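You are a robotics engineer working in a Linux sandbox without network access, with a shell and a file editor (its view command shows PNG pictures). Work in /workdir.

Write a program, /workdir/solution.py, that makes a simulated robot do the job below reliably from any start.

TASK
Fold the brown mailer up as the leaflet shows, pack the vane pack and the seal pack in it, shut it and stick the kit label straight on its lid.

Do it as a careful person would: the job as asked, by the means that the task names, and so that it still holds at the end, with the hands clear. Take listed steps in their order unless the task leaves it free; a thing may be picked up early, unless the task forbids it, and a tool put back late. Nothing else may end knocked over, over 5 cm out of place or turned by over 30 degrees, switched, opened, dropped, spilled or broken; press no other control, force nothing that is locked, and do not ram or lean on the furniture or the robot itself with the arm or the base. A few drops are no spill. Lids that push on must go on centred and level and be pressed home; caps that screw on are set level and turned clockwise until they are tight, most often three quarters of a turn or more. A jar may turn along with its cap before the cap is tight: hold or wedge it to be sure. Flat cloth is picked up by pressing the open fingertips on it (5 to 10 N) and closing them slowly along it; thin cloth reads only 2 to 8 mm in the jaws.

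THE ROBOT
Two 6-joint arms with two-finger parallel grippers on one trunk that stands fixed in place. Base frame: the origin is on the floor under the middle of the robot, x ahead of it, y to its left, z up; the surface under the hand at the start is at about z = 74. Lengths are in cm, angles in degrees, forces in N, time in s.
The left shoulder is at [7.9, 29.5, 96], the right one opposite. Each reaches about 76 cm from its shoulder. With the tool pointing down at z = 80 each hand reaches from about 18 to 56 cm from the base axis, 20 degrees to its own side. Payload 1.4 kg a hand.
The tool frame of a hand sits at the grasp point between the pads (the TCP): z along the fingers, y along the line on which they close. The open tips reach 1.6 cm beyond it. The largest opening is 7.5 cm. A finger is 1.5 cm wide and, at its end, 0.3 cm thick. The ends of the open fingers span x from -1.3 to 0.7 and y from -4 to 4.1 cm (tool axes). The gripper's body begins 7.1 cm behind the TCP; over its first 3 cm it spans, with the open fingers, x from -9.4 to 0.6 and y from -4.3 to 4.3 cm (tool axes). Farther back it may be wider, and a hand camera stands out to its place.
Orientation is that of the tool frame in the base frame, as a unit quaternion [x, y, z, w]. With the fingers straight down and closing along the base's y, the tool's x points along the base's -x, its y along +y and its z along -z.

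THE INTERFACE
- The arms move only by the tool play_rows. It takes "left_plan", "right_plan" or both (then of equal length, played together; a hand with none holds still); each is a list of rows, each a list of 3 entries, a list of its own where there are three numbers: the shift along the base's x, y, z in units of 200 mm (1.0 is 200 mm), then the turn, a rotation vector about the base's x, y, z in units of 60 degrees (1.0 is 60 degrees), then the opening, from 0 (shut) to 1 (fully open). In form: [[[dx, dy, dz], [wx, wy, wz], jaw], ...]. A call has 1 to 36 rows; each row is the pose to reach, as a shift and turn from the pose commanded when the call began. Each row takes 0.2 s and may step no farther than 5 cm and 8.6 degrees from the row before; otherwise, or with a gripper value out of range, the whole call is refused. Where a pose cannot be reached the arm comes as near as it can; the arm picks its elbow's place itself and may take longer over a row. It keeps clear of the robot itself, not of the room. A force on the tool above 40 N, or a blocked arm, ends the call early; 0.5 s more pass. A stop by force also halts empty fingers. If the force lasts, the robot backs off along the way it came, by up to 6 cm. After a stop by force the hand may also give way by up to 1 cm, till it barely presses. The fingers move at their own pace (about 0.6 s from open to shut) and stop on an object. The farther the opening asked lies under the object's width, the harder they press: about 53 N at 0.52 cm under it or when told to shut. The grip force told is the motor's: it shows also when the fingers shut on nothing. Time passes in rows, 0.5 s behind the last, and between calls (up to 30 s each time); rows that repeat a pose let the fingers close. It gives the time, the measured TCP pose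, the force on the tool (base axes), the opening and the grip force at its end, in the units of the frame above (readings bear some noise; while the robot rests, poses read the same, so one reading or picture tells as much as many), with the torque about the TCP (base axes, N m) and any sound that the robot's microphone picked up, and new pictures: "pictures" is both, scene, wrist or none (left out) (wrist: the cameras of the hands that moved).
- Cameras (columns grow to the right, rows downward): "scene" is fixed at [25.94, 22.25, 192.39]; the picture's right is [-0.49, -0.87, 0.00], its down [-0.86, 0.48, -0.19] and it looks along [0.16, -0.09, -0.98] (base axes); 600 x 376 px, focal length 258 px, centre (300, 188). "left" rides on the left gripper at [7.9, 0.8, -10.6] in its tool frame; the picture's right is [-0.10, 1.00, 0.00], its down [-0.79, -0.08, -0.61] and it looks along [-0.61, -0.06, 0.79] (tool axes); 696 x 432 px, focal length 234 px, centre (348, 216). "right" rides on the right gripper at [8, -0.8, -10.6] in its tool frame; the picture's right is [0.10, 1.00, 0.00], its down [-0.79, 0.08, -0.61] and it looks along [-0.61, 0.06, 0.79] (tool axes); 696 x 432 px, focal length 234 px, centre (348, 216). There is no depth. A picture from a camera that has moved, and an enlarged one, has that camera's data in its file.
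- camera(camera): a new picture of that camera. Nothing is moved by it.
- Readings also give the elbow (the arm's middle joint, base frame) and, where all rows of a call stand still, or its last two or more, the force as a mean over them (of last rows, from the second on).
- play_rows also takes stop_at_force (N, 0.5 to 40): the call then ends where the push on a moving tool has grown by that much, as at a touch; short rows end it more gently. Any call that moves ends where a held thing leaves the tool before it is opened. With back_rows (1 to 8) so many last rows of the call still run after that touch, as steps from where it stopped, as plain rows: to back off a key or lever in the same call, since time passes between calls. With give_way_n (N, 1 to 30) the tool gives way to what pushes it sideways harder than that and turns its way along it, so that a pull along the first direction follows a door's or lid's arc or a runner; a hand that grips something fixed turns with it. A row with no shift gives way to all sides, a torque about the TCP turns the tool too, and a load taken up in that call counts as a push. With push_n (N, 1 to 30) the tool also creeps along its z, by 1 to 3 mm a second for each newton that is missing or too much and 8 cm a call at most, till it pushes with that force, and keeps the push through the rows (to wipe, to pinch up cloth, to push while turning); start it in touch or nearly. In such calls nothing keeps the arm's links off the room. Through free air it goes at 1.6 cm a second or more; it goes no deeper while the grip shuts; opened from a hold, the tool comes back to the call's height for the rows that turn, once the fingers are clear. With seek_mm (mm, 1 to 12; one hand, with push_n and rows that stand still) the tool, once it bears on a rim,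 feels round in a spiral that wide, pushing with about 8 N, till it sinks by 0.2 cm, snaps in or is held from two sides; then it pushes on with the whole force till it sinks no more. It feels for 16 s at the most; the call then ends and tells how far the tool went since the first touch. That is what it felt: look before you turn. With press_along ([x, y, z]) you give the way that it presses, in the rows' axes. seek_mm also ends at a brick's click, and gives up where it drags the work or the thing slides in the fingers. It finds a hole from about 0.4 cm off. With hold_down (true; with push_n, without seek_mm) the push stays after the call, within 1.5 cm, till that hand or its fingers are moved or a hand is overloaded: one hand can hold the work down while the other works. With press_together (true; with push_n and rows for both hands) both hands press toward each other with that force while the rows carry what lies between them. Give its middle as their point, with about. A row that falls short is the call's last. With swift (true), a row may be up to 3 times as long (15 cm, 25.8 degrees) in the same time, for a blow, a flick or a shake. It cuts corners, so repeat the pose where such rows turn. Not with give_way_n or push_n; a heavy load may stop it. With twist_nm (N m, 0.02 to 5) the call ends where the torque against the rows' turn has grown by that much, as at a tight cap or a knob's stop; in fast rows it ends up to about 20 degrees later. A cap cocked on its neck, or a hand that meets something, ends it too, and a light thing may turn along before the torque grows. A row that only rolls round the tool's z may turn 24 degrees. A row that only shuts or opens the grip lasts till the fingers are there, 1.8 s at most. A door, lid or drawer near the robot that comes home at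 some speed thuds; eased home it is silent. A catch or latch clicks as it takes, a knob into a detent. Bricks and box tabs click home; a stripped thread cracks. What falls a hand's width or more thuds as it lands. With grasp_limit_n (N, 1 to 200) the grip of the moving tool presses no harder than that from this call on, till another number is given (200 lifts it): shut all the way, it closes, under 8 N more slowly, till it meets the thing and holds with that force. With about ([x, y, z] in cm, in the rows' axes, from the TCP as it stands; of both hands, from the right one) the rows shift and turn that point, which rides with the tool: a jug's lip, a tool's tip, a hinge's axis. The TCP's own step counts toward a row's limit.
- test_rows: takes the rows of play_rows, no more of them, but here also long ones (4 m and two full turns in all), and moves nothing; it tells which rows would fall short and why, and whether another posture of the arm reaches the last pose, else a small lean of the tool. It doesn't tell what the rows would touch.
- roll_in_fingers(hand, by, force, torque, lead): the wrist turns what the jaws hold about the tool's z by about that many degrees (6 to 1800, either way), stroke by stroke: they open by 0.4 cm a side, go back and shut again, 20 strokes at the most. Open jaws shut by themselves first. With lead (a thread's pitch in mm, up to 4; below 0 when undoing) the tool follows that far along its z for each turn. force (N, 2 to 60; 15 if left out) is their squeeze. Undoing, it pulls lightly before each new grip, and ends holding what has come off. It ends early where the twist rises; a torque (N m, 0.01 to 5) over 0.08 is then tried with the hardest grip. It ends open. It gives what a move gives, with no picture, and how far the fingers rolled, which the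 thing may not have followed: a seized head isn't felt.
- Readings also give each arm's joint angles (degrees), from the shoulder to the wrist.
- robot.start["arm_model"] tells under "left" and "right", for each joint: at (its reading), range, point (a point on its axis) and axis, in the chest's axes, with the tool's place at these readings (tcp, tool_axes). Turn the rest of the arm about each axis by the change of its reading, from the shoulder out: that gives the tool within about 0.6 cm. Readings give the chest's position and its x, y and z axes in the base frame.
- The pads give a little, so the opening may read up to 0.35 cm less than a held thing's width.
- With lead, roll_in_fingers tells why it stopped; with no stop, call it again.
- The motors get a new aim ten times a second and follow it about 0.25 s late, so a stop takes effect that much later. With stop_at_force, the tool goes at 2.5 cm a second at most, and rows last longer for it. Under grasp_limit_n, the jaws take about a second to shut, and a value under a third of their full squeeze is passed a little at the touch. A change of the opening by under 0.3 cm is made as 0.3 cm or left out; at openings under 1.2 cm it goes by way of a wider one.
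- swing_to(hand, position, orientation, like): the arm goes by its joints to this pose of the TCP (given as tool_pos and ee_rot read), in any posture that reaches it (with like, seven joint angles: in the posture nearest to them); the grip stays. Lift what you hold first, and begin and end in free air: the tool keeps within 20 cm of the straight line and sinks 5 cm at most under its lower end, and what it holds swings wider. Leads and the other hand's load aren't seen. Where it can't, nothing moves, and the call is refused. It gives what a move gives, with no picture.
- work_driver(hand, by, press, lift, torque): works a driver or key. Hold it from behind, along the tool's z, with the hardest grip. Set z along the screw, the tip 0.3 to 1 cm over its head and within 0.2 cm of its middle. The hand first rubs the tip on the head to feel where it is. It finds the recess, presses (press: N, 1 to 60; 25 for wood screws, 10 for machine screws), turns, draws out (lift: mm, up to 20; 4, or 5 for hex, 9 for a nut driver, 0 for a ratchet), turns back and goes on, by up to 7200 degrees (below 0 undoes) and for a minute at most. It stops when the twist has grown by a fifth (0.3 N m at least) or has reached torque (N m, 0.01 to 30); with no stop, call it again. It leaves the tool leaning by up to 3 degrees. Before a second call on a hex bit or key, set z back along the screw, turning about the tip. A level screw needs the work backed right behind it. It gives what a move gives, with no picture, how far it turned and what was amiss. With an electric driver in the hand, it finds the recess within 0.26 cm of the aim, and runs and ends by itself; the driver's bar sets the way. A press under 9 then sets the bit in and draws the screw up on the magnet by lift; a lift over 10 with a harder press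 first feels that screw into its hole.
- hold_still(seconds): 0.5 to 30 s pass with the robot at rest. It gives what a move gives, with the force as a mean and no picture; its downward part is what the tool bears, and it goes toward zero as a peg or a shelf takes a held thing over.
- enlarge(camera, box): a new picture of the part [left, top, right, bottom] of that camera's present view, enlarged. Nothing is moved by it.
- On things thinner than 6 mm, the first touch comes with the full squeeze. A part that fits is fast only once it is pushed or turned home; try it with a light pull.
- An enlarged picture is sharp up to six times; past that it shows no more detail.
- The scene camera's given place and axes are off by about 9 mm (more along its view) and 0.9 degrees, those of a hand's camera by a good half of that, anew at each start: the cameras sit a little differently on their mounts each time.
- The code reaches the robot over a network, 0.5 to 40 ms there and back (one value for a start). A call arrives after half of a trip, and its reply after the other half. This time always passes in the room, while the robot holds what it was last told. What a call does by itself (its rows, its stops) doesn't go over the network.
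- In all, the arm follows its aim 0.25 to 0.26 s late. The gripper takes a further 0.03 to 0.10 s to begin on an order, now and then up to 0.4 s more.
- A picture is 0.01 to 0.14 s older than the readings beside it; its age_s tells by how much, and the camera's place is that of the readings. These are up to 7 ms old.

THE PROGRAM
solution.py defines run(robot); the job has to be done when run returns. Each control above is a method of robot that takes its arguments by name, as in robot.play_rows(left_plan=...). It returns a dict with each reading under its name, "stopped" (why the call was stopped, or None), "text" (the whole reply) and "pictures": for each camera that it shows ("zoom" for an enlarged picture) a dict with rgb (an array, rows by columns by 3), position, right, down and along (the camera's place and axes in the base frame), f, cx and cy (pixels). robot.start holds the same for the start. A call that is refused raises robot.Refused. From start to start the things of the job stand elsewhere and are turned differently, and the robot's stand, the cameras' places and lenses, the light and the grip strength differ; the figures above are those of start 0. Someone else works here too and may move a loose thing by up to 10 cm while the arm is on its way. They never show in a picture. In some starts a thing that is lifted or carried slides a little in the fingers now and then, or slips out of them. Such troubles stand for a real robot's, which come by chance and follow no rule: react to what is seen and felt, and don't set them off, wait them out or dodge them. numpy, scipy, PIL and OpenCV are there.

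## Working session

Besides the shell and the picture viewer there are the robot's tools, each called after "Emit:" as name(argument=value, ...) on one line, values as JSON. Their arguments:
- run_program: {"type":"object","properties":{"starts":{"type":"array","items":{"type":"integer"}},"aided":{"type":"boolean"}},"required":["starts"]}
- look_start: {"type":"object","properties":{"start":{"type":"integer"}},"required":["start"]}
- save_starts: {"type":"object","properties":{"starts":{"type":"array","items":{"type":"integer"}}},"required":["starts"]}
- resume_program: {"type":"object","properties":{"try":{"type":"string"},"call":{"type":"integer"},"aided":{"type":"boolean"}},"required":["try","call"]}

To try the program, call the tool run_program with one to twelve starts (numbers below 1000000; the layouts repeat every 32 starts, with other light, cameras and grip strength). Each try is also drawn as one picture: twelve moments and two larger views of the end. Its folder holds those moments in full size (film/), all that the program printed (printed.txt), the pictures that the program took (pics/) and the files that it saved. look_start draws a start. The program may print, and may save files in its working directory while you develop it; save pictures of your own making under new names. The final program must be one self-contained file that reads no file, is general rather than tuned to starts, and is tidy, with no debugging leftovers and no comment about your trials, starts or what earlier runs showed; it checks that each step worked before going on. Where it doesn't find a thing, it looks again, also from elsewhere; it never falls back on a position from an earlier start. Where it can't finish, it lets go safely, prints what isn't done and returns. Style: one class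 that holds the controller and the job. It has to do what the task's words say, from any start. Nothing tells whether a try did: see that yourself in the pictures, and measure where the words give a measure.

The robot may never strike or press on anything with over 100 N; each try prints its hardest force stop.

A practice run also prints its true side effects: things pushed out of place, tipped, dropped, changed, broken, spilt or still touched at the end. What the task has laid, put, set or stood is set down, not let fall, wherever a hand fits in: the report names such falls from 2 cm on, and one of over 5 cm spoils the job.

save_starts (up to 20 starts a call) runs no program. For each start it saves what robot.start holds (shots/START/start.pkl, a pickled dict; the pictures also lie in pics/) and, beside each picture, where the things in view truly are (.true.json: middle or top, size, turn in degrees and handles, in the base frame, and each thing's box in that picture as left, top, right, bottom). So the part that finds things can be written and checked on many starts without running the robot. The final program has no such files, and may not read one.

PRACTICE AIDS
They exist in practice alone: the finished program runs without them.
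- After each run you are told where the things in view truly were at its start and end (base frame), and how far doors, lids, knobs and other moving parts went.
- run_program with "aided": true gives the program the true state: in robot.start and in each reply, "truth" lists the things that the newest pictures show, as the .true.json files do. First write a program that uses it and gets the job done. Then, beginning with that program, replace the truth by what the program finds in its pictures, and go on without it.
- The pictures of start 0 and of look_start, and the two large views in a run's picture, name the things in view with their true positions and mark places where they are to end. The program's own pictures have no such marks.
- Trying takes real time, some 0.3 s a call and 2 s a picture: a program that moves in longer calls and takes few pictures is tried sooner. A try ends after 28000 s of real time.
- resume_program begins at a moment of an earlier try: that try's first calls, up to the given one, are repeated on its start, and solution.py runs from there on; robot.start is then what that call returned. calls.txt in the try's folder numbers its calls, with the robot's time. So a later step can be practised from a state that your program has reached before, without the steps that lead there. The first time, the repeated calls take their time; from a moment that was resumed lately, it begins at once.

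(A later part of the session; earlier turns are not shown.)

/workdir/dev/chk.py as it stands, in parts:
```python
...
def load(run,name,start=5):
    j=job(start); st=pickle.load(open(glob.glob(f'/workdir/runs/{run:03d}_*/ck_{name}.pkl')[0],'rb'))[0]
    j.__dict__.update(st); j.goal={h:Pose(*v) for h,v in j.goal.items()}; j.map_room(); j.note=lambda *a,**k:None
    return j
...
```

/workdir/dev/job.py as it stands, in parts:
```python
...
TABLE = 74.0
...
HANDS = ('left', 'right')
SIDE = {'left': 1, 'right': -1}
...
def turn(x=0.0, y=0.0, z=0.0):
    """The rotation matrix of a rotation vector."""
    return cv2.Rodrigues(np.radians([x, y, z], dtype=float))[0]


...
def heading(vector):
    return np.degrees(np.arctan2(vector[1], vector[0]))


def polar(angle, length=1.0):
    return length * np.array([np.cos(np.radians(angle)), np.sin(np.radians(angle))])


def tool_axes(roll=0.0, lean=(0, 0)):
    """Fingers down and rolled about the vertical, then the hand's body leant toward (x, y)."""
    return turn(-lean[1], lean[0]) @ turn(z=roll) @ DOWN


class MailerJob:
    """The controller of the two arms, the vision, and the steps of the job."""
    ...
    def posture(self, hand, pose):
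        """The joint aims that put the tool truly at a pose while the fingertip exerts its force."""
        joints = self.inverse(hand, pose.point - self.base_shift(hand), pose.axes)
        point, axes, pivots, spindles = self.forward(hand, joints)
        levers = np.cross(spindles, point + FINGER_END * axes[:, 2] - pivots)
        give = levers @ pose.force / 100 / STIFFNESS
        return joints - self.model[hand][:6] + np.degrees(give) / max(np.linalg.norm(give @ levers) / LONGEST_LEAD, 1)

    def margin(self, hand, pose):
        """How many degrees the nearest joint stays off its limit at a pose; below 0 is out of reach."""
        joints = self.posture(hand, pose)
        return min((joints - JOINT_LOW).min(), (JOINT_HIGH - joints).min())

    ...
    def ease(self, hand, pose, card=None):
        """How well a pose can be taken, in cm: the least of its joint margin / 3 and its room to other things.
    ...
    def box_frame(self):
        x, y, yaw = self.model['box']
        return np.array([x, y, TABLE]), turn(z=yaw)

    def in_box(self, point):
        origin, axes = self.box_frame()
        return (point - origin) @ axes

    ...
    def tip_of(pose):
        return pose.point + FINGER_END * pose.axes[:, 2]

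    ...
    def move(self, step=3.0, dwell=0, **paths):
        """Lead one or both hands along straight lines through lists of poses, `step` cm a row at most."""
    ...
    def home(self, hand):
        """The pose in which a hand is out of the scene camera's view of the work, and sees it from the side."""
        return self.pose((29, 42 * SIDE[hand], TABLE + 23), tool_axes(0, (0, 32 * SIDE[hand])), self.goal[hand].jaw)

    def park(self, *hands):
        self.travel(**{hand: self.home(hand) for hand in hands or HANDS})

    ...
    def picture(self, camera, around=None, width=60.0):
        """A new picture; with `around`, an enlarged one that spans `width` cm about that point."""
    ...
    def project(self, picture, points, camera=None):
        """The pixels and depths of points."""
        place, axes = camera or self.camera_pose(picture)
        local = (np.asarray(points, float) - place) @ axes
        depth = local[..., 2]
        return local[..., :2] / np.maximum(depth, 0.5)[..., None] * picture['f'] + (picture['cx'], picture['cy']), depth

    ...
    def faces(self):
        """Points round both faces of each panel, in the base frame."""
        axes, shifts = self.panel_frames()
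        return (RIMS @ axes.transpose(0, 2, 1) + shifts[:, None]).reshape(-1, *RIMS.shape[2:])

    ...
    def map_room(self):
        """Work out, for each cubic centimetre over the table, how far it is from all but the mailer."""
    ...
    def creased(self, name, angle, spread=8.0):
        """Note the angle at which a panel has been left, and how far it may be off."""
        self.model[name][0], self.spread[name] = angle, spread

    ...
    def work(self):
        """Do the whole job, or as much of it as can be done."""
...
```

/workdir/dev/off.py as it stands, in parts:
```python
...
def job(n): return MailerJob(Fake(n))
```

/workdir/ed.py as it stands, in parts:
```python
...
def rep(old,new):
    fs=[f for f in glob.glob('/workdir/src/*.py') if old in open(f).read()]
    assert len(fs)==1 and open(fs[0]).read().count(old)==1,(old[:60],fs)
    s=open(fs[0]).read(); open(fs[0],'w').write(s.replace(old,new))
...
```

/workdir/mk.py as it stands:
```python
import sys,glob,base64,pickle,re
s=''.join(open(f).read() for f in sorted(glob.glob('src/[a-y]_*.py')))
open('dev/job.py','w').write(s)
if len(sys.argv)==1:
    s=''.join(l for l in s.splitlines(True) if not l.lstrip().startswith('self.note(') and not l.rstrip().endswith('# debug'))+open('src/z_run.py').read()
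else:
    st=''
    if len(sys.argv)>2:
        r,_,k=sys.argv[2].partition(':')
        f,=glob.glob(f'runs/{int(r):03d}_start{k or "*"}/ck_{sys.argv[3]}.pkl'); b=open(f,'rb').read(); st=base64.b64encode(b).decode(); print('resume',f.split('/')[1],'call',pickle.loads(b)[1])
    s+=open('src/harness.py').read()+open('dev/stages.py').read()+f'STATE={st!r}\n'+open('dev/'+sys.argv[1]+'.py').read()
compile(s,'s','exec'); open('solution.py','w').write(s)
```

Emit:
run_program(starts=[0,1,2,3,8,12], aided=true)

```text
start 0: the program ran to its end; ended at 4 s after 4 calls; force stops 0; side effects: none; picture: runs/097_start0/film.png
truly, at the start (base frame, cm): brown mailer middle [45.8, -3.8, 74.1], turned 41.0 degrees; vane pack middle [27.2, 42.1, 74.9], turned -76.0 degrees; brown mailer inside top [45.5, -3.5, 74.3], turned 41.0 degrees; seal pack middle [54.6, 35.7, 74.8], turned -16.0 degrees; kit label middle [48.2, -28.5, 81.5], turned -121.0 degrees; brown mailer tuck flap middle [27.7, 17.0, 74.1], turned to -0.0 degrees (shut 90.0, open 0.0); brown mailer right lid wing middle [41.9, 17.6, 74.1], turned to 0.0 degrees (shut 90.0, open 0.0); brown mailer lid middle [33.5, 10.3, 74.1], turned to -0.0 degrees (shut 90.0, open 0.0); brown mailer right back ear middle [48.9, 11.2, 74.1], turned to 0.0 degrees (shut 90.0, open 0.0); brown mailer left lid wing middle [25.1, 3.0, 74.1], turned to 0.0 degrees (shut 90.0, open 0.0); brown mailer back wall middle [39.6, 3.3, 74.1], turned to -0.0 degrees (shut 90.0, open 0.0); label feeder middle [51.0, -30.2, 77.7], turned -121.0 degrees; brown mailer left back ear middle [30.4, -4.8, 74.1], turned to 0.0 degrees (shut 90.0, open 0.0); brown mailer left inner wall middle [30.5, -17.1, 74.1], turned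 to 0.0 degrees (shut 90.0, open 0.0); brown mailer right outer wall middle [55.6, 4.8, 74.1], turned to 0.0 degrees (shut 90.0, open 0.0); brown mailer right wall top middle [58.3, 7.2, 74.1], turned to 0.0 degrees (shut 90.0, open 0.0)
truly, at the end (base frame, cm): brown mailer middle [45.8, -3.8, 74.1], turned 41.0 degrees; vane pack middle [27.2, 42.1, 74.9], turned -76.0 degrees; brown mailer inside top [45.5, -3.5, 74.3], turned 41.0 degrees; seal pack middle [54.6, 35.7, 74.8], turned -16.0 degrees; kit label middle [48.2, -28.5, 81.5], turned -121.0 degrees; brown mailer tuck flap middle [27.7, 17.0, 74.1], turned to -0.0 degrees (shut 90.0, open 0.0); brown mailer right lid wing middle [41.9, 17.6, 74.1], turned to 0.0 degrees (shut 90.0, open 0.0); brown mailer lid middle [33.5, 10.3, 74.1], turned to -0.0 degrees (shut 90.0, open 0.0); brown mailer right back ear middle [48.9, 11.2, 74.1], turned to 0.0 degrees (shut 90.0, open 0.0); label feeder middle [51.0, -30.2, 77.7], turned -121.0 degrees; brown mailer back wall middle [39.6, 3.3, 74.1], turned to -0.0 degrees (shut 90.0, open 0.0); brown mailer left lid wing middle [25.1, 3.0, 74.1], turned to 0.0 degrees (shut 90.0, open 0.0); brown mailer left inner wall middle [30.5, -17.1, 74.1], turned to 0.0 degrees (shut 90.0, open 0.0); brown mailer left front ear middle [42.6, -18.8, 74.1], turned to -0.0 degrees (shut 90.0, open 0.0); brown mailer left wall top middle [33.2, -14.7, 74.1], turned to 0.0 degrees (shut 90.0, open 0.0); brown mailer left back ear middle [30.4, -4.8, 74.1], turned to 0.0 degrees (shut 90.0, open 0.0)
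truly, parts that move: brown mailer tuck flap turns from 90 (shut) to 0 (open) degrees: -0 at the start, -0 to -0 on the way, -0 at the end; brown mailer right lid wing turns from 90 (shut) to 0 (open) degrees: 0 at the start, 0 to 0 on the way, 0 at the end; brown mailer lid turns from 90 (shut) to 0 (open) degrees: -0 at the start, -0 to -0 on the way, -0 at the end; brown mailer right back ear turns from 90 (shut) to 0 (open) degrees: 0 at the start, 0 to 0 on the way, 0 at the end; brown mailer left lid wing turns from 90 (shut) to 0 (open) degrees: 0 at the start, 0 to 0 on the way, 0 at the end; brown mailer back wall turns from 90 (shut) to 0 (open) degrees: -0 at the start, -0 to -0 on the way, -0 at the end; brown mailer left back ear turns from 90 (shut) to 0 (open) degrees: 0 at the start, 0 to 0 on the way, 0 at the end; brown mailer left inner wall turns from 90 (shut) to 0 (open) degrees: 0 at the start, 0 to 0 on the way, 0 at the end

start 1: the program ran to its end; ended at 5 s after 5 calls; force stops 0; side effects: none; picture: runs/097_start1/film.png
truly, at the start (base frame, cm): brown mailer middle [45.1, 13.5, 74.1], turned -56.0 degrees; vane pack middle [35.9, 47.1, 74.9], turned 18.0 degrees; brown mailer inside top [45.4, 13.7, 74.3], turned -56.0 degrees; seal pack middle [46.4, 50.1, 74.8], turned -76.0 degrees; kit label middle [37.8, -20.1, 81.5], turned -71.0 degrees; brown mailer left inner wall middle [33.7, 30.1, 74.1], turned to 0.0 degrees (shut 90.0, open 0.0); brown mailer left wall top middle [35.7, 27.2, 74.1], turned to 0.0 degrees (shut 90.0, open 0.0); brown mailer left outer wall middle [37.7, 24.3, 74.1], turned to 0.0 degrees (shut 90.0, open 0.0); brown mailer left back ear middle [45.9, 28.8, 74.1], turned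 to 0.0 degrees (shut 90.0, open 0.0); brown mailer left front ear middle [30.6, 18.3, 74.1], turned to -0.0 degrees (shut 90.0, open 0.0); label feeder middle [40.9, -19.0, 77.7], turned -71.0 degrees; brown mailer left lid wing middle [54.3, 33.2, 74.1], turned to 0.0 degrees (shut 90.0, open 0.0); brown mailer back wall middle [52.9, 18.8, 74.1], turned to -0.0 degrees (shut 90.0, open 0.0); brown mailer front wall middle [37.4, 8.2, 74.1], turned to 0.0 degrees (shut 90.0, open 0.0); brown mailer lid middle [60.5, 24.0, 74.1], turned to -0.0 degrees (shut 90.0, open 0.0); brown mailer tuck flap middle [67.8, 29.0, 74.1], turned to -0.0 degrees (shut 90.0, open 0.0)
truly, at the end (base frame, cm): brown mailer middle [45.1, 13.5, 74.1], turned -56.0 degrees; vane pack middle [35.9, 47.1, 74.9], turned 18.0 degrees; brown mailer inside top [45.4, 13.7, 74.3], turned -56.0 degrees; seal pack middle [46.4, 50.1, 74.8], turned -76.0 degrees; kit label middle [37.8, -20.1, 81.5], turned -71.0 degrees; brown mailer left inner wall middle [33.7, 30.1, 74.1], turned to 0.0 degrees (shut 90.0, open 0.0); brown mailer left wall top middle [35.7, 27.2, 74.1], turned to 0.0 degrees (shut 90.0, open 0.0); brown mailer left outer wall middle [37.7, 24.3, 74.1], turned to 0.0 degrees (shut 90.0, open 0.0); brown mailer left back ear middle [45.9, 28.8, 74.1], turned to 0.0 degrees (shut 90.0, open 0.0); brown mailer left front ear middle [30.6, 18.3, 74.1], turned to -0.0 degrees (shut 90.0, open 0.0); label feeder middle [40.9, -19.0, 77.7], turned -71.0 degrees; brown mailer left lid wing middle [54.3, 33.2, 74.1], turned to 0.0 degrees (shut 90.0, open 0.0); brown mailer back wall middle [52.9, 18.8, 74.1], turned to -0.0 degrees (shut 90.0, open 0.0); brown mailer front wall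 middle [37.4, 8.2, 74.1], turned to 0.0 degrees (shut 90.0, open 0.0); brown mailer lid middle [60.5, 24.0, 74.1], turned to -0.0 degrees (shut 90.0, open 0.0); brown mailer tuck flap middle [67.8, 29.0, 74.1], turned to -0.0 degrees (shut 90.0, open 0.0)
truly, parts that move: brown mailer left inner wall turns from 90 (shut) to 0 (open) degrees: 0 at the start, 0 to 0 on the way, 0 at the end; brown mailer left wall top turns from 90 (shut) to 0 (open) degrees: 0 at the start, 0 to 0 on the way, 0 at the end; brown mailer left outer wall turns from 90 (shut) to 0 (open) degrees: 0 at the start, 0 to 0 on the way, 0 at the end; brown mailer left back ear turns from 90 (shut) to 0 (open) degrees: 0 at the start, 0 to 0 on the way, 0 at the end; brown mailer left front ear turns from 90 (shut) to 0 (open) degrees: -0 at the start, -0 to -0 on the way, -0 at the end; brown mailer left lid wing turns from 90 (shut) to 0 (open) degrees: 0 at the start, 0 to 0 on the way, 0 at the end; brown mailer back wall turns from 90 (shut) to 0 (open) degrees: -0 at the start, -0 to -0 on the way, -0 at the end; brown mailer front wall turns from 90 (shut) to 0 (open) degrees: 0 at the start, 0 to 0 on the way, 0 at the end

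start 2: the program ran to its end; ended at 5 s after 5 calls; force stops 0; side effects: none; picture: runs/097_start2/film.png
truly, at the start (base frame, cm): brown mailer middle [34.1, 1.3, 74.1], turned -71.0 degrees; vane pack middle [30.5, 42.8, 74.9], turned -9.0 degrees; brown mailer inside top [34.4, 1.4, 74.3], turned -71.0 degrees; seal pack middle [33.1, 32.8, 74.8], turned 112.0 degrees; kit label middle [36.0, -33.1, 81.5], turned -69.0 degrees; brown mailer front wall middle [25.2, -1.8, 74.1], turned to 0.0 degrees (shut 90.0, open 0.0); brown mailer right front ear middle [29.3, -13.3, 74.1], turned to -0.0 degrees (shut 90.0, open 0.0); brown mailer left inner wall middle [27.4, 20.4, 74.1], turned to 0.0 degrees (shut 90.0, open 0.0); brown mailer left wall top middle [28.6, 17.1, 74.1], turned to 0.0 degrees (shut 90.0, open 0.0); brown mailer left front ear middle [21.3, 9.8, 74.1], turned to -0.0 degrees (shut 90.0, open 0.0); brown mailer right outer wall middle [38.4, -11.1, 74.1], turned to 0.0 degrees (shut 90.0, open 0.0); brown mailer left outer wall middle [29.7, 13.7, 74.1], turned to 0.0 degrees (shut 90.0, open 0.0); brown mailer left back ear middle [38.8, 15.9, 74.1], turned to 0.0 degrees (shut 90.0, open 0.0); brown mailer back wall middle [43.0, 4.4, 74.1], turned to -0.0 degrees (shut 90.0, open 0.0); brown mailer right wall top middle [39.5, -14.5, 74.1], turned to 0.0 degrees (shut 90.0, open 0.0); brown mailer right back ear middle [46.8, -7.2, 74.1], turned to 0.0 degrees (shut 90.0, open 0.0)
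truly, at the end (base frame, cm): brown mailer middle [34.1, 1.3, 74.1], turned -71.0 degrees; vane pack middle [30.5, 42.8, 74.9], turned -9.0 degrees; brown mailer inside top [34.4, 1.4, 74.3], turned -71.0 degrees; seal pack middle [33.1, 32.8, 74.8], turned 112.0 degrees; kit label middle [36.0, -33.1, 81.5], turned -69.0 degrees; brown mailer front wall middle [25.2, -1.8, 74.1], turned to 0.0 degrees (shut 90.0, open 0.0); brown mailer left inner wall middle [27.4, 20.4, 74.1], turned to 0.0 degrees (shut 90.0, open 0.0); brown mailer right front ear middle [29.3, -13.3, 74.1], turned to -0.0 degrees (shut 90.0, open 0.0); brown mailer left front ear middle [21.3, 9.8, 74.1], turned to -0.0 degrees (shut 90.0, open 0.0); brown mailer left wall top middle [28.6, 17.1, 74.1], turned to 0.0 degrees (shut 90.0, open 0.0); brown mailer right outer wall middle [38.4, -11.1, 74.1], turned to 0.0 degrees (shut 90.0, open 0.0); brown mailer left outer wall middle [29.7, 13.7, 74.1], turned to 0.0 degrees (shut 90.0, open 0.0); brown mailer back wall middle [43.0, 4.4, 74.1], turned to -0.0 degrees (shut 90.0, open 0.0); brown mailer left back ear middle [38.8, 15.9, 74.1], turned to 0.0 degrees (shut 90.0, open 0.0); brown mailer right wall top middle [39.5, -14.5, 74.1], turned to 0.0 degrees (shut 90.0, open 0.0); brown mailer right back ear middle [46.8, -7.2, 74.1], turned to 0.0 degrees (shut 90.0, open 0.0)
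truly, parts that move: brown mailer front wall turns from 90 (shut) to 0 (open) degrees: 0 at the start, 0 to 0 on the way, 0 at the end; brown mailer right front ear turns from 90 (shut) to 0 (open) degrees: -0 at the start, -0 to -0 on the way, -0 at the end; brown mailer left inner wall turns from 90 (shut) to 0 (open) degrees: 0 at the start, 0 to 0 on the way, 0 at the end; brown mailer left wall top turns from 90 (shut) to 0 (open) degrees: 0 at the start, 0 to 0 on the way, 0 at the end; brown mailer left front ear turns from 90 (shut) to 0 (open) degrees: -0 at the start, -0 to -0 on the way, -0 at the end; brown mailer right outer wall turns from 90 (shut) to 0 (open) degrees: 0 at the start, 0 to 0 on the way, 0 at the end; brown mailer left outer wall turns from 90 (shut) to 0 (open) degrees: 0 at the start, 0 to 0 on the way, 0 at the end; brown mailer left back ear turns from 90 (shut) to 0 (open) degrees: 0 at the start, 0 to 0 on the way, 0 at the end

start 3: the program ran to its end; ended at 4 s after 4 calls; force stops 0; side effects: none; picture: runs/097_start3/film.png
truly, at the start (base frame, cm): brown mailer middle [41.6, 1.1, 74.1], turned -24.0 degrees; vane pack middle [36.5, 34.0, 74.9], turned -152.0 degrees; brown mailer inside top [41.8, 1.5, 74.3], turned -24.0 degrees; seal pack middle [53.9, 39.1, 74.8], turned -122.0 degrees; kit label middle [29.6, -37.2, 81.5], turned -76.0 degrees; label feeder middle [32.8, -36.4, 77.7], turned -76.0 degrees; brown mailer left back ear middle [34.2, 14.6, 74.1], turned to 0.0 degrees (shut 90.0, open 0.0); brown mailer left inner wall middle [23.2, 9.3, 74.1], turned to 0.0 degrees (shut 90.0, open 0.0); brown mailer left wall top middle [26.4, 7.9, 74.1], turned to 0.0 degrees (shut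 90.0, open 0.0); brown mailer left lid wing middle [39.0, 22.8, 74.1], turned to 0.0 degrees (shut 90.0, open 0.0); brown mailer left outer wall middle [29.7, 6.4, 74.1], turned to 0.0 degrees (shut 90.0, open 0.0); brown mailer back wall middle [45.4, 9.7, 74.1], turned to -0.0 degrees (shut 90.0, open 0.0); brown mailer left front ear middle [26.7, -2.4, 74.1], turned to -0.0 degrees (shut 90.0, open 0.0); brown mailer lid middle [49.2, 18.2, 74.1], turned to -0.0 degrees (shut 90.0, open 0.0); brown mailer tuck flap middle [52.8, 26.3, 74.1], turned to -0.0 degrees (shut 90.0, open 0.0); brown mailer front wall middle [37.8, -7.4, 74.1], turned to 0.0 degrees (shut 90.0, open 0.0)
truly, at the end (base frame, cm): brown mailer middle [41.6, 1.1, 74.1], turned -24.0 degrees; vane pack middle [36.5, 34.0, 74.9], turned -152.0 degrees; brown mailer inside top [41.8, 1.5, 74.3], turned -24.0 degrees; seal pack middle [53.9, 39.1, 74.8], turned -122.0 degrees; kit label middle [29.6, -37.2, 81.5], turned -76.0 degrees; label feeder middle [32.8, -36.4, 77.7], turned -76.0 degrees; brown mailer left back ear middle [34.2, 14.6, 74.1], turned to 0.0 degrees (shut 90.0, open 0.0); brown mailer left inner wall middle [23.2, 9.3, 74.1], turned to 0.0 degrees (shut 90.0, open 0.0); brown mailer left wall top middle [26.4, 7.9, 74.1], turned to 0.0 degrees (shut 90.0, open 0.0); brown mailer left lid wing middle [39.0, 22.8, 74.1], turned to 0.0 degrees (shut 90.0, open 0.0); brown mailer left outer wall middle [29.7, 6.4, 74.1], turned to 0.0 degrees (shut 90.0, open 0.0); brown mailer back wall middle [45.4, 9.7, 74.1], turned to -0.0 degrees (shut 90.0, open 0.0); brown mailer left front ear middle [26.7, -2.4, 74.1], turned to -0.0 degrees (shut 90.0, open 0.0); brown mailer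 lid middle [49.2, 18.2, 74.1], turned to -0.0 degrees (shut 90.0, open 0.0); brown mailer tuck flap middle [52.8, 26.3, 74.1], turned to -0.0 degrees (shut 90.0, open 0.0); brown mailer front wall middle [37.8, -7.4, 74.1], turned to 0.0 degrees (shut 90.0, open 0.0)
truly, parts that move: brown mailer left back ear turns from 90 (shut) to 0 (open) degrees: 0 at the start, 0 to 0 on the way, 0 at the end; brown mailer left inner wall turns from 90 (shut) to 0 (open) degrees: 0 at the start, 0 to 0 on the way, 0 at the end; brown mailer left wall top turns from 90 (shut) to 0 (open) degrees: 0 at the start, 0 to 0 on the way, 0 at the end; brown mailer left lid wing turns from 90 (shut) to 0 (open) degrees: 0 at the start, 0 to 0 on the way, 0 at the end; brown mailer left outer wall turns from 90 (shut) to 0 (open) degrees: 0 at the start, 0 to 0 on the way, 0 at the end; brown mailer back wall turns from 90 (shut) to 0 (open) degrees: -0 at the start, -0 to -0 on the way, -0 at the end; brown mailer left front ear turns from 90 (shut) to 0 (open) degrees: -0 at the start, -0 to -0 on the way, -0 at the end; brown mailer lid turns from 90 (shut) to 0 (open) degrees: -0 at the start, -0 to -0 on the way, -0 at the end

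start 8: the program ran to its end; ended at 5 s after 5 calls; force stops 0; side effects: none; picture: runs/097_start8/film.png
truly, at the start (base frame, cm): brown mailer middle [43.8, 7.1, 74.1], turned -4.0 degrees; vane pack middle [26.2, 28.6, 74.9], turned -146.0 degrees; brown mailer inside top [43.9, 7.5, 74.3], turned -4.0 degrees; seal pack middle [40.2, 48.1, 74.8], turned -45.0 degrees; kit label middle [37.5, -16.1, 81.5], turned -111.0 degrees; brown mailer left front ear middle [30.9, -1.2, 74.1], turned to -0.0 degrees (shut 90.0, open 0.0); brown mailer left lid wing middle [34.1, 26.6, 74.1], turned to 0.0 degrees (shut 90.0, open 0.0); brown mailer left wall top middle [27.2, 8.3, 74.1], turned to 0.0 degrees (shut 90.0, open 0.0); brown mailer left outer wall middle [30.8, 8.1, 74.1], turned to 0.0 degrees (shut 90.0, open 0.0); brown mailer left inner wall middle [23.7, 8.6, 74.1], turned to 0.0 degrees (shut 90.0, open 0.0); brown mailer tuck flap middle [45.9, 34.5, 74.1], turned to -0.0 degrees (shut 90.0, open 0.0); brown mailer lid middle [45.2, 25.7, 74.1], turned to -0.0 degrees (shut 90.0, open 0.0); brown mailer front wall middle [43.2, -2.3, 74.1], turned to 0.0 degrees (shut 90.0, open 0.0); label feeder middle [40.6, -17.3, 77.7], turned -111.0 degrees; brown mailer left back ear middle [32.3, 17.2, 74.1], turned to 0.0 degrees (shut 90.0, open 0.0); brown mailer back wall middle [44.5, 16.5, 74.1], turned to -0.0 degrees (shut 90.0, open 0.0)
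truly, at the end (base frame, cm): brown mailer middle [43.8, 7.1, 74.1], turned -4.0 degrees; vane pack middle [26.2, 28.6, 74.9], turned -146.0 degrees; brown mailer inside top [43.9, 7.5, 74.3], turned -4.0 degrees; seal pack middle [40.2, 48.1, 74.8], turned -45.0 degrees; kit label middle [37.5, -16.1, 81.5], turned -111.0 degrees; brown mailer left front ear middle [30.9, -1.2, 74.1], turned to -0.0 degrees (shut 90.0, open 0.0); brown mailer left lid wing middle [34.1, 26.6, 74.1], turned to 0.0 degrees (shut 90.0, open 0.0); brown mailer left wall top middle [27.2, 8.3, 74.1], turned to 0.0 degrees (shut 90.0, open 0.0); brown mailer left outer wall middle [30.8, 8.1, 74.1], turned to 0.0 degrees (shut 90.0, open 0.0); brown mailer left inner wall middle [23.7, 8.6, 74.1], turned to 0.0 degrees (shut 90.0, open 0.0); brown mailer tuck flap middle [45.9, 34.5, 74.1], turned to -0.0 degrees (shut 90.0, open 0.0); brown mailer lid middle [45.2, 25.7, 74.1], turned to -0.0 degrees (shut 90.0, open 0.0); brown mailer front wall middle [43.2, -2.3, 74.1], turned to 0.0 degrees (shut 90.0, open 0.0); label feeder middle [40.6, -17.3, 77.7], turned -111.0 degrees; brown mailer left back ear middle [32.3, 17.2, 74.1], turned to 0.0 degrees (shut 90.0, open 0.0); brown mailer back wall middle [44.5, 16.5, 74.1], turned to -0.0 degrees (shut 90.0, open 0.0)
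truly, parts that move: brown mailer left front ear turns from 90 (shut) to 0 (open) degrees: -0 at the start, -0 to -0 on the way, -0 at the end; brown mailer left lid wing turns from 90 (shut) to 0 (open) degrees: 0 at the start, 0 to 0 on the way, 0 at the end; brown mailer left wall top turns from 90 (shut) to 0 (open) degrees: 0 at the start, 0 to 0 on the way, 0 at the end; brown mailer left outer wall turns from 90 (shut) to 0 (open) degrees: 0 at the start, 0 to 0 on the way, 0 at the end; brown mailer left inner wall turns from 90 (shut) to 0 (open) degrees: 0 at the start, 0 to 0 on the way, 0 at the end; brown mailer tuck flap turns from 90 (shut) to 0 (open) degrees: -0 at the start, -0 to -0 on the way, -0 at the end; brown mailer lid turns from 90 (shut) to 0 (open) degrees: -0 at the start, -0 to -0 on the way, -0 at the end; brown mailer front wall turns from 90 (shut) to 0 (open) degrees: 0 at the start, 0 to 0 on the way, 0 at the end

start 12: the program ran to its end; ended at 5 s after 5 calls; force stops 0; side effects: none; picture: runs/097_start12/film.png
truly, at the start (base frame, cm): brown mailer middle [40.5, 12.7, 74.1], turned 106.0 degrees; vane pack middle [61.4, 30.2, 74.9], turned 91.0 degrees; brown mailer inside top [40.1, 12.6, 74.3], turned 106.0 degrees; seal pack middle [43.7, 44.6, 74.8], turned -40.0 degrees; kit label middle [38.1, -24.8, 81.5], turned -85.0 degrees; brown mailer left lid wing middle [25.6, -3.1, 74.1], turned to 0.0 degrees (shut 90.0, open 0.0); brown mailer left back ear middle [35.0, -1.6, 74.1], turned to 0.0 degrees (shut 90.0, open 0.0); brown mailer lid middle [22.6, 7.6, 74.1], turned to -0.0 degrees (shut 90.0, open 0.0); brown mailer back wall middle [31.5, 10.2, 74.1], turned to -0.0 degrees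 (shut 90.0, open 0.0); brown mailer tuck flap middle [14.1, 5.2, 74.1], turned to -0.0 degrees (shut 90.0, open 0.0); brown mailer left outer wall middle [44.1, 0.1, 74.1], turned to 0.0 degrees (shut 90.0, open 0.0); brown mailer left wall top middle [45.1, -3.3, 74.1], turned to 0.0 degrees (shut 90.0, open 0.0); brown mailer left inner wall middle [46.1, -6.7, 74.1], turned to 0.0 degrees (shut 90.0, open 0.0); label feeder middle [41.4, -24.5, 77.7], turned -85.0 degrees; brown mailer right lid wing middle [19.5, 18.3, 74.1], turned to 0.0 degrees (shut 90.0, open 0.0); brown mailer right back ear middle [28.2, 22.0, 74.1], turned to 0.0 degrees (shut 90.0, open 0.0)
truly, at the end (base frame, cm): brown mailer middle [40.5, 12.7, 74.1], turned 106.0 degrees; vane pack middle [61.4, 30.2, 74.9], turned 91.0 degrees; brown mailer inside top [40.1, 12.6, 74.3], turned 106.0 degrees; seal pack middle [43.7, 44.6, 74.8], turned -40.0 degrees; kit label middle [38.1, -24.8, 81.5], turned -85.0 degrees; brown mailer left lid wing middle [25.6, -3.1, 74.1], turned to 0.0 degrees (shut 90.0, open 0.0); brown mailer left back ear middle [35.0, -1.6, 74.1], turned to 0.0 degrees (shut 90.0, open 0.0); brown mailer lid middle [22.6, 7.6, 74.1], turned to -0.0 degrees (shut 90.0, open 0.0); brown mailer back wall middle [31.5, 10.2, 74.1], turned to -0.0 degrees (shut 90.0, open 0.0); brown mailer tuck flap middle [14.1, 5.2, 74.1], turned to -0.0 degrees (shut 90.0, open 0.0); brown mailer left outer wall middle [44.1, 0.1, 74.1], turned to 0.0 degrees (shut 90.0, open 0.0); brown mailer left wall top middle [45.1, -3.3, 74.1], turned to 0.0 degrees (shut 90.0, open 0.0); brown mailer left inner wall middle [46.1, -6.7, 74.1], turned to 0.0 degrees (shut 90.0, open 0.0); label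 feeder middle [41.4, -24.5, 77.7], turned -85.0 degrees; brown mailer right lid wing middle [19.5, 18.3, 74.1], turned to 0.0 degrees (shut 90.0, open 0.0); brown mailer right back ear middle [28.2, 22.0, 74.1], turned to 0.0 degrees (shut 90.0, open 0.0)
truly, parts that move: brown mailer left lid wing turns from 90 (shut) to 0 (open) degrees: 0 at the start, 0 to 0 on the way, 0 at the end; brown mailer left back ear turns from 90 (shut) to 0 (open) degrees: 0 at the start, 0 to 0 on the way, 0 at the end; brown mailer lid turns from 90 (shut) to 0 (open) degrees: -0 at the start, -0 to -0 on the way, -0 at the end; brown mailer back wall turns from 90 (shut) to 0 (open) degrees: -0 at the start, -0 to -0 on the way, -0 at the end; brown mailer tuck flap turns from 90 (shut) to 0 (open) degrees: -0 at the start, -0 to -0 on the way, -0 at the end; brown mailer left outer wall turns from 90 (shut) to 0 (open) degrees: 0 at the start, 0 to 0 on the way, 0 at the end; brown mailer left wall top turns from 90 (shut) to 0 (open) degrees: 0 at the start, 0 to 0 on the way, 0 at the end; brown mailer left inner wall turns from 90 (shut) to 0 (open) degrees: 0 at the start, 0 to 0 on the way, 0 at the end
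```

```bash
cd /workdir && cut -c1-300 runs/097_start0/out.txt; cat dev/off.py; for d in runs/097*; do stat -c %y $d/solution.py; done
```

```text
Not done: finding the things, and all after it (a pose is out of reach).
4 #4 END  box [45.8, -3.8] 41.0 tilt 0
real 4 cpu 1
import sys,pickle,json,glob
sys.path.insert(0,'/workdir/dev')
from job import *
from PIL import Image
np.set_printoptions(precision=2,suppress=True,linewidth=200)
class Fake:
    def __init__(s,n):
        s.start=pickle.load(open(f'/workdir/shots/{n}/start.pkl','rb'))
    def camera(s,camera): return s.start
def job(n): return MailerJob(Fake(n))
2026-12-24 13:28:20.459368353 +0000
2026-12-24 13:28:20.982729106 +0000
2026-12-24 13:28:41.529082828 +0000
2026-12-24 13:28:43.005104232 +0000
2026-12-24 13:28:20.317472031 +0000
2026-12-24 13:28:20.110518867 +0000
```

```bash
cd /workdir && cat > dev/mock.py <<'EOF'
"""ideal offline run: the world follows the program's own model; finds Python errors and reach problems"""
import sys,pickle,json,time,traceback; sys.path.insert(0,'/workdir/dev')
from job import *
np.set_printoptions(precision=2,suppress=True,linewidth=200)
class Mock:
    class Refused(Exception): pass
    def __init__(s,n):
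        s.start=pickle.load(open(f'/workdir/shots/{n}/start.pkl','rb')); s.r={k:v for k,v in s.start.items() if k!='pictures'}; s.r['text']=''; s.r['stopped']=None; s.n=0; s.r['clock']=0; s.worst={}
        s.cams={}
        for c,p in s.start['pictures'].items():
            A=np.column_stack([p['right'],p['down'],p['along']]); P=np.array(p['position'])
            if c in HANDS: t,R=s.pose(c); A,P=R.T@A,R.T@(P-t)
            s.cams[c]=(P,A,p['f'],p['cx'],p['cy'],p['rgb'].shape[:2])
    def pose(s,h): return np.array(s.r[h+'_tool_pos'],float),Rotation.from_quat(s.r[h+'_ee_rot']).as_matrix()
    def play_rows(s,**k):
        s.n+=1; j=s.j; P0={h:s.pose(h) for h in HANDS}; n=len(next(iter(k.values()))); assert 1<=n<=36
        for i in range(n):
            for h in HANDS:
                if h+'_plan' in k:
                    d,w,jaw=k[h+'_plan'][i]; s.r[h+'_tool_pos']=P0[h][0]+20*np.array(d); s.r[h+'_ee_rot']=Rotation.from_matrix(turn(*60*np.array(w))@P0[h][1]).as_quat(); s.r[h+'_grip_width']=7.5*jaw
        s.r['clock']+=.2*n+.5; return dict(s.r)
    def hold_still(s,seconds): assert .5<=seconds<=30; s.n+=1; s.r['clock']+=seconds; return dict(s.r)
    def render(s,c,box=None):
        P,A,f,cx,cy,(H,W)=s.cams[c]; j=s.j
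        if c in HANDS: t,R=s.pose(c); P,A=t+R@P,R@A
        if box: z=W/(box[2]-box[0]); f,cx,cy=f*z,(cx-box[0])*z,(cy-box[1])*z
        im=np.full((H,W,3),170,np.uint8); pic=dict(position=P,right=A[:,0],down=A[:,1],along=A[:,2],f=f,cx=cx,cy=cy)
        def poly(Q,col):
            u,d=j.project(pic,Q,(P,A))
            if (d>1).sum()>2: cv2.fillPoly(im,[np.round((u[d>1]-.5)*8).astype(np.int32)],col,cv2.LINE_AA,3)
        for q in j.faces(): poly(q,(170,130,90))
        return dict(pic,rgb=im)
    def camera(s,camera): s.n+=1; return dict(pictures={camera:s.render(camera)},text='')
    def enlarge(s,camera,box): s.n+=1; return dict(pictures={'zoom':s.render(camera,box)},text='')
def mock(n,verbose=True):
    r=Mock(n); j=r.j=MailerJob(r); j.note=lambda *a,**k:None
    T={t['name']:t for t in json.load(open(f'/workdir/shots/{n}/pics/000_scene.true.json'))['things']} if 0 else None
    import glob
    T={}
    for f in glob.glob(f'/workdir/shots/{n}/pics/*.true.json'):
        d=json.load(open(f)); T.update({t['name']:t for t in (d if isinstance(d,list) else d['things'])})
    W={k:np.array([*T[v]['centre'][:2],T[v]['yaw']+o],float) for k,v,o in(('vane pack','vane pack',0),('seal pack','seal pack',0),('label','kit label',90),('box','brown mailer',0))}
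    def find_blank(): j.model['box']=W['box'].copy(); return j.picture('scene',j.box_frame()[0],62)
    def spot(name,*a): j.things[name]=W[name].copy(); j.map_room(); return True
    def pull(name,place,f=j.pull_nearer): f(name,place); W[name][:2]+=polar(heading(j.mount['left'][:2]-place[:2]),8)
    packed={}
    def down(name,pose,over,f=j.set_pack_down):
        f(name,pose,over); W[name]=np.r_[j.tip_of(pose)[:2],0]
        if over>6: packed[name]=j.in_box(j.tip_of(pose))[0]
    def packed_at(name,f=j.packed_at): f(name); return packed.get(name)
    def pinch(hand,name): j.move(dwell=4,**{hand:j.goal[hand]._replace(jaw=0.)})
    def wait(t,f=j.wait): f(t); j.clicks+=1
    def wing(h,f=j.fold_wing): f(h); j.creased(h+' wing',97)
    st={}
    def lshift(place,h,within,slope=0,f=j.label_shift):
        if j.rehearsal is None and not st.get('ran'): st['ran']=1; f(place,h,within,slope)
        return None if within==2.5 and not st.get('stuck') else np.zeros(3)
    def stick(g,f=j.stick_label): f(g); st['stuck']=j.rehearsal is None
    def backdrop():
        j.backdrop[max(int(W['label'][0]+13),68):]=True; j.map_room()
    j.find_blank,j.spot,j.pull_nearer,j.set_pack_down,j.packed_at,j.pinch,j.wait,j.fold_wing,j.label_shift,j.stick_label,j.find_backdrop=find_blank,spot,pull,down,packed_at,pinch,wait,wing,lshift,stick,backdrop
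    j.holds=lambda n:True; j.lag=lambda h:0; j.fingertip=lambda h:j.tip_of(j.goal[h])
    if not verbose:
        j.calibrate=lambda:(find_blank(),True)[1]; j.look=lambda:j.rehearsal is None and j.park()
    ach=j.achieve
    def a(what,*x,**k):
        t=time.time(); c=r.r['clock']; ach(what,*x,**k); print(f'== {what} {r.r["clock"]-c:.0f}s cpu {time.time()-t:.0f} box',j.model['box'].round())
    j.achieve=a; j.work(); print('start',n,'clock',round(r.r['clock']),'calls',r.n); return j
if __name__=='__main__':
    for n in sys.argv[2:]: mock(int(n),sys.argv[1]=='v')
EOF
ls shots | tr '\n' ' '; ls shots/0/pics; head -c 400 shots/0/pics/*scene.true.json; python - <<'EOF'
import sys; sys.path.insert(0,'/workdir/dev')
from off import *
j=job(0)
for h in HANDS: print(j.margin(h,j.home(h)),j.posture(h,j.home(h)))
for x in (27,29,31,33,35):
  for y in (40,42,44):
    print(x,y,[round(j.margin('left',j.pose((x,y,TABLE+z),tool_axes(0,(0,32)))),0) for z in (19,21,23)])
EOF
```

```text
0 1 10 11 12 13 14 15 2 3 4 5 6 7 8 9 000_left.json
000_left.png
000_left.true.json
000_right.json
000_right.png
000_right.true.json
000_scene.json
000_scene.png
000_scene.true.json
{"time_s": 0.0, "things": [{"name": "brown mailer", "centre": [45.8, -3.8, 74.1], "size": [19.6, 12.3, 0.3], "yaw": 41.0, "tilt": 0, "foot_top_z": [74.0, 74.3], "box": [305, 155, 353, 194]}, {"name": "vane pack", "centre": [27.2, 42.1, 74.9], "size": [5.8, 4.6, 1.8], "yaw": -76.0, "tilt": 0, "foot_top_z": [74.0, 75.8], "box": [250, 249, 267, 266]}, {"name": "brown mailer inside", "top": [45.5, -3.Traceback (most recent call last):
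  File "<stdin>", line 3, in <module>
  File "/workdir/dev/off.py", line 10, in job
    def job(n): return MailerJob(Fake(n))
                       ~~~~~~~~~^^^^^^^^^
  File "/workdir/dev/job.py", line 159, in __init__
    self.troubles = (RuntimeError, robot.Refused)
                                   ^^^^^^^^^^^^^
AttributeError: 'Fake' object has no attribute 'Refused'
```

```bash
cd /workdir && sed -i 's/^class Fake:/class Fake:\n    Refused=KeyError/' dev/off.py && python - <<'EOF'
import sys; sys.path.insert(0,'/workdir/dev')
from off import *
j=job(0)
for h in HANDS: print(j.margin(h,j.home(h)),j.posture(h,j.home(h)))
for roll in (0,30,60,-30):
 for lean in ((0,32),(-10,30),(-20,25)):
  print(roll,lean,[[round(j.margin('left',j.pose((x,y,TABLE+z),tool_axes(roll,lean)))) for z in (17,20,23)] for x,y in ((29,42),(33,42),(37,42))])
EOF
grep -n "def home" -A3 /tmp/src_096/b_motion.py
```

```text
-7.334187307748493 [38.33 23.18 82.67 95.33 24.56 42.99]
-7.334187307748493 [-38.33  23.18  82.67  95.33 -24.56 -42.99]
0 (0, 32) [[6, -1, -7], [4, -3, -9], [0, -6, -13]]
0 (-10, 30) [[14, 7, 1], [14, 8, 1], [13, 6, 0]]
0 (-20, 25) [[25, 18, 11], [27, 20, 13], [28, 21, 14]]
30 (0, 32) [[6, 0, -7], [4, -2, -9], [0, -6, -13]]
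30 (-10, 30) [[14, 8, 1], [14, 8, 1], [13, 6, 0]]
30 (-20, 25) [[25, 18, 11], [27, 20, 13], [27, 21, 14]]
60 (0, 32) [[7, 0, -6], [5, -1, -8], [2, -4, -11]]
60 (-10, 30) [[15, 8, 2], [15, 9, 2], [14, 7, 1]]
60 (-20, 25) [[25, 19, 12], [27, 21, 14], [28, 22, 15]]
-30 (0, 32) [[5, -1, -8], [4, -2, -9], [1, -5, -12]]
-30 (-10, 30) [[14, 7, 0], [14, 8, 1], [14, 7, 0]]
-30 (-20, 25) [[25, 18, 11], [27, 21, 14], [29, 22, 15]]
283:    def home(self, hand):
284-        """The pose in which a hand is out of the scene camera's view of the work."""
285-        return self.pose((27, 44 * SIDE[hand], TABLE + 24), DOWN, self.goal[hand].jaw)
286-
```

```bash
cd /workdir && python - <<'EOF'
import sys; sys.path.insert(0,'/workdir/dev')
from mock import *
r=Mock(5); j=r.j=MailerJob(r)
P,A,f,cx,cy,(H,W)=r.cams['left']
G=np.array([(x,y,z) for x in range(24,62,3) for y in range(-20,28,3) for z in (74,82,92)],float)
out=[]
for x,z,roll,lean in product((29,33),(20,23),(-60,-40,-20,0,20),((0,0),(0,12),(-10,20),(-18,27),(-10,30))):
    p=j.pose((x,43,TABLE+z),tool_axes(roll,lean),1.0)
    u,d=j.project(dict(f=f,cx=cx,cy=cy),G,(p.point+p.axes@P,p.axes@A))
    fing=(u[:,1]>H*.55)&(abs(u[:,0]-W/2)<150)
    vis=((u>10).all(1)&(u[:,0]<W-10)&(u[:,1]<H-10)&(d>1))
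    out.append((round((vis&~fing).mean(),2),round(vis.mean(),2),round(j.ease('left',p),1),x,z,roll,lean,(p.point+p.axes@P).round()))
for o in sorted([o for o in out if o[2]>3],key=lambda o:-o[0])[:10]: print(o)
EOF
```

```text
(np.float64(0.94), np.float64(0.97), np.float64(4.7), 29, 20, 0, (-18, 27), array([ 18.,  49., 102.]))
(np.float64(0.91), np.float64(1.0), np.float64(5.3), 33, 20, -20, (-18, 27), array([ 23.,  51., 101.]))
(np.float64(0.88), np.float64(0.96), np.float64(4.6), 29, 20, 0, (-10, 20), array([ 19.,  48., 104.]))
(np.float64(0.87), np.float64(1.0), np.float64(4.6), 29, 20, -20, (-18, 27), array([ 19.,  51., 101.]))
(np.float64(0.87), np.float64(0.88), np.float64(5.2), 33, 20, 0, (-18, 27), array([ 22.,  49., 102.]))
(np.float64(0.86), np.float64(0.9), np.float64(4.6), 33, 20, 0, (-10, 20), array([ 23.,  48., 104.]))
(np.float64(0.84), np.float64(1.0), np.float64(3.1), 33, 23, -40, (-18, 27), array([ 24.,  53., 103.]))
(np.float64(0.81), np.float64(1.0), np.float64(4.7), 33, 20, -20, (-10, 20), array([ 24.,  50., 103.]))
(np.float64(0.77), np.float64(0.89), np.float64(3.8), 29, 20, 0, (0, 12), array([ 21.,  46., 106.]))
(np.float64(0.77), np.float64(1.0), np.float64(5.4), 33, 20, -40, (-18, 27), array([ 24.,  53., 100.]))
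```

```bash
cd /workdir && PYTHONPATH=. python - <<'EOF'
from ed import *
rep("TABLE + 23), tool_axes(0, (0, 32 * SIDE[hand]))","TABLE + 21), tool_axes(0, (-18, 27 * SIDE[hand]))")
EOF
python mk.py x23; time python dev/mock.py v 5 2>&1 | grep -v "^stray 0\|^packed" | cut -c1-170 | tail -60
```

```text
== putting the vane pack aside 20s cpu 3 box [ 38.  -1. -93.]
== putting the seal pack aside 23s cpu 3 box [ 38.  -1. -93.]
place [37.  0.  0.] 2.2577139902345884
== raising the back wall 163s cpu 14 box [37.  0.  0.]
place [ 43.   0. -90.] 3.637815334685806
== raising the front wall 73s cpu 5 box [ 43.   0. -90.]
place None 2.0146688928768413
== turning in the left ears 65s cpu 2 box [ 42.   0. -90.]
place None 5.968119184125257
place None 6.2295040237762835
place None 6.517499793594433
place None 6.8089455171562125
place None 7.095003740713571
place None 7.369172329319762
Not done: locking the left side, and all after it (it has not worked in several tries).
start 5 clock 757 calls 468
real	0m43.666s
user	0m45.116s
sys	0m2.812s
```

```bash
cd /workdir && sed -i "s/s.r\['clock'\]+=.2\*n+.5;/s.r['clock']+=.2*n+.5; j.clicks+=1;/" dev/mock.py && time python dev/mock.py v 5 2>&1 | grep -v "^stray 0\|^packed" | cut -c1-170 | tail -32
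```

```text
== putting the seal pack aside 23s cpu 2 box [ 38.  -1. -93.]
place [37.  0.  0.] 2.2577139902345884
== raising the back wall 163s cpu 13 box [37.  0.  0.]
place [ 43.   0. -90.] 3.637815334685806
== raising the front wall 73s cpu 5 box [ 43.   0. -90.]
place None 2.0146688928768413
== turning in the left ears 65s cpu 1 box [ 42.   0. -90.]
place None 5.968119184125257
== locking the left side 58s cpu 2 box [ 42.   0. -90.]
place [ 39.   8. -84.] 2.6564258758930945
== turning in the right ears 83s cpu 5 box [ 38.   8. -84.]
place None 2.6132597104394453
== locking the right side 57s cpu 2 box [ 38.   8. -84.]
place None 6.464121442673549
== packing the vane pack 23s cpu 2 box [ 38.   8. -84.]
place None 5.507548287116587
== packing the seal pack 21s cpu 1 box [ 38.   8. -84.]
place None 5.598281280993066
== creasing the flap 37s cpu 1 box [ 37.   8. -84.]
place None 6.4393740150218814
== turning in the left wing 32s cpu 1 box [ 37.   8. -84.]
place [ 37.  -6. -96.] 2.684589985589688
== turning in the right wing 52s cpu 4 box [ 36.  -6. -96.]
place [ 39.   0. -90.] 3.391946848548547
== shutting the lid 68s cpu 3 box [ 38.   0. -90.]
label scene [ -8.1  -15.     0.24] 0.12478308853734595
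label left [-15.   -15.     0.24] 0.0
label right [-15.   -15.     0.24] 0.0
plan ((0, -90), 15, 0)
place [ 43.   9. -18.] 3.4457314561929593
== sticking the label on 72s cpu 6 box [ 42.   9. -18.]
start 5 clock 952 calls 633
real	0m52.886s
user	0m54.345s
sys	0m4.998s
```

```bash
cd /workdir && (python dev/mock.py q 0 1 2 3 4 6 7 8 > /tmp/m1.txt 2>&1 & python dev/mock.py q 9 10 11 12 13 14 15 > /tmp/m2.txt 2>&1; wait); cat /tmp/m1.txt /tmp/m2.txt | grep -i "^start\|trouble\|not done\|error\|plan\|place.* [-0]\.\|place.* -" | cut -c1-150 | paste -sd'|' | sed 's/calls [0-9]*|/\n/g'
```

```text
Still running in the background as job /tmp/bash_jobs.1000/8b62f14408d9 (pid 11558).
```

```bash
cd /workdir && cat /tmp/m1.txt | cut -c1-150 | tail -20; top -bn1 | head -12
```

```text
place [ 39.   0. -90.] 3.981874650737513
== shutting the lid 65s cpu 4 box [ 39.   0. -90.]
label scene [-9.6 -2.3 -5.5] 0.029093170067482476
label left [-15. -15.   0.] 0.0
label right [-15. -15.   0.] 0.0
plan ((15, 90), 15, np.int64(90))
place [ 43.   9. -33.] 12.110760710422394
== sticking the label on 64s cpu 7 box [ 43.   9. -33.]
start 4 clock 889 calls 400
== putting the vane pack aside 20s cpu 1 box [  41.   10. -135.]
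== putting the seal pack aside 21s cpu 1 box [  41.   10. -135.]
place [37.  0.  0.] 2.2607750929896717
== raising the back wall 169s cpu 12 box [37.  0.  0.]
place [ 41.   4. -96.] 2.2816148455728884
== raising the front wall 71s cpu 5 box [ 41.   4. -96.]
place [ 41.   2. -90.] 2.246103688841954
== turning in the left ears 81s cpu 4 box [ 41.   2. -90.]
place None 2.5461036888419537
== locking the left side 57s cpu 1 box [ 41.   2. -90.]
place [ 41.  10. -90.]
top - 13:42:01 up  7:40,  0 users,  load average: 2.02, 1.83, 1.06
Tasks: 85 total, 3 running, 82 sleep, 0 d-sleep, 0 stopped, 0 zombie
%Cpu(s): 80.0 us, 20.0 sy,  0.0 ni,  0.0 id,  0.0 wa,  0.0 hi,  0.0 si,  0.0 st 
MiB Mem :   3984.7 total,   2964.4 free,    975.5 used,    269.8 buff/cache     
MiB Swap:      0.0 total,      0.0 free,      0.0 used.   3009.2 avail Mem 

  PID USER      PR  NI    VIRT    RES    SHR S  %CPU  %MEM     TIME+ COMMAND
11561 agent     20   0  878852 490332  54272 R  96.7  12.0   9:27.10 python3.13
11562 agent     20   0  572860 183952  54068 R  96.7   4.5   9:27.34 python3.13
  441 root      20   0   41036  25208   5548 S   4.8   0.6   1:56.84 python3.13
    1 root      10 -10   66816  14088   9900 S   0.0   0.3   1:15.06 process_a+
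    2 root      20   0       0      0      0 S   0.0   0.0   0:00.01 kthreadd
```

```bash
cd /workdir && cat /tmp/m1.txt /tmp/m2.txt | grep -i "^start\|trouble\|not done\|error\|plan\|place.* [-0]\.\|place.* -[0-9]*\.[0-9]*$" | cut -c1-150 | paste -sd'|' | sed 's/calls [0-9]*|/\n/g'; cp dev/job.py /tmp/job_bak.py; python mk.py x22
```

```text
place [37.  0.  0.] 2.2617696800109384|place [ 39.   0. -96.] 2.379034195466301|place [ 39.   0. -90.] 3.0791330941315813|plan ((0, -90), 15, 0)|start 0 clock 921 
Trouble with turning in the right ears: the mailer does not follow the fingers.|Trouble with turning in the right ears: the mailer does not follow the fingers.|Trouble with turning in the right ears: the mailer does not follow the fingers.|Trouble with turning in the right ears: the mailer does not follow the fingers.|Not done: turning in the right ears, and all after it (it has not worked in several tries).|start 1 clock 1205 
place [37.  0.  0.] 2.264916337491525|place [ 39.   0. -90.] 3.3916092631844963|plan ((45, 90), 20, np.int64(90))|start 2 clock 895 
place [37.  0.  0.] 2.263839611239077|place [ 43.   0. -90.] 3.637815334685806|place [ 39.   0. -90.] 3.3916824828747467|plan ((45, 90), 20, 0)|start 3 clock 871 
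place [37.  0.  0.] 2.2577139902345884|place [ 43.   0. -90.] 3.637815334685806|place [ 39.   0. -90.] 3.981874650737513|plan ((15, 90), 15, np.int64(90))|start 4 clock 889 
place [37.  0.  0.] 2.2607750929896717
```

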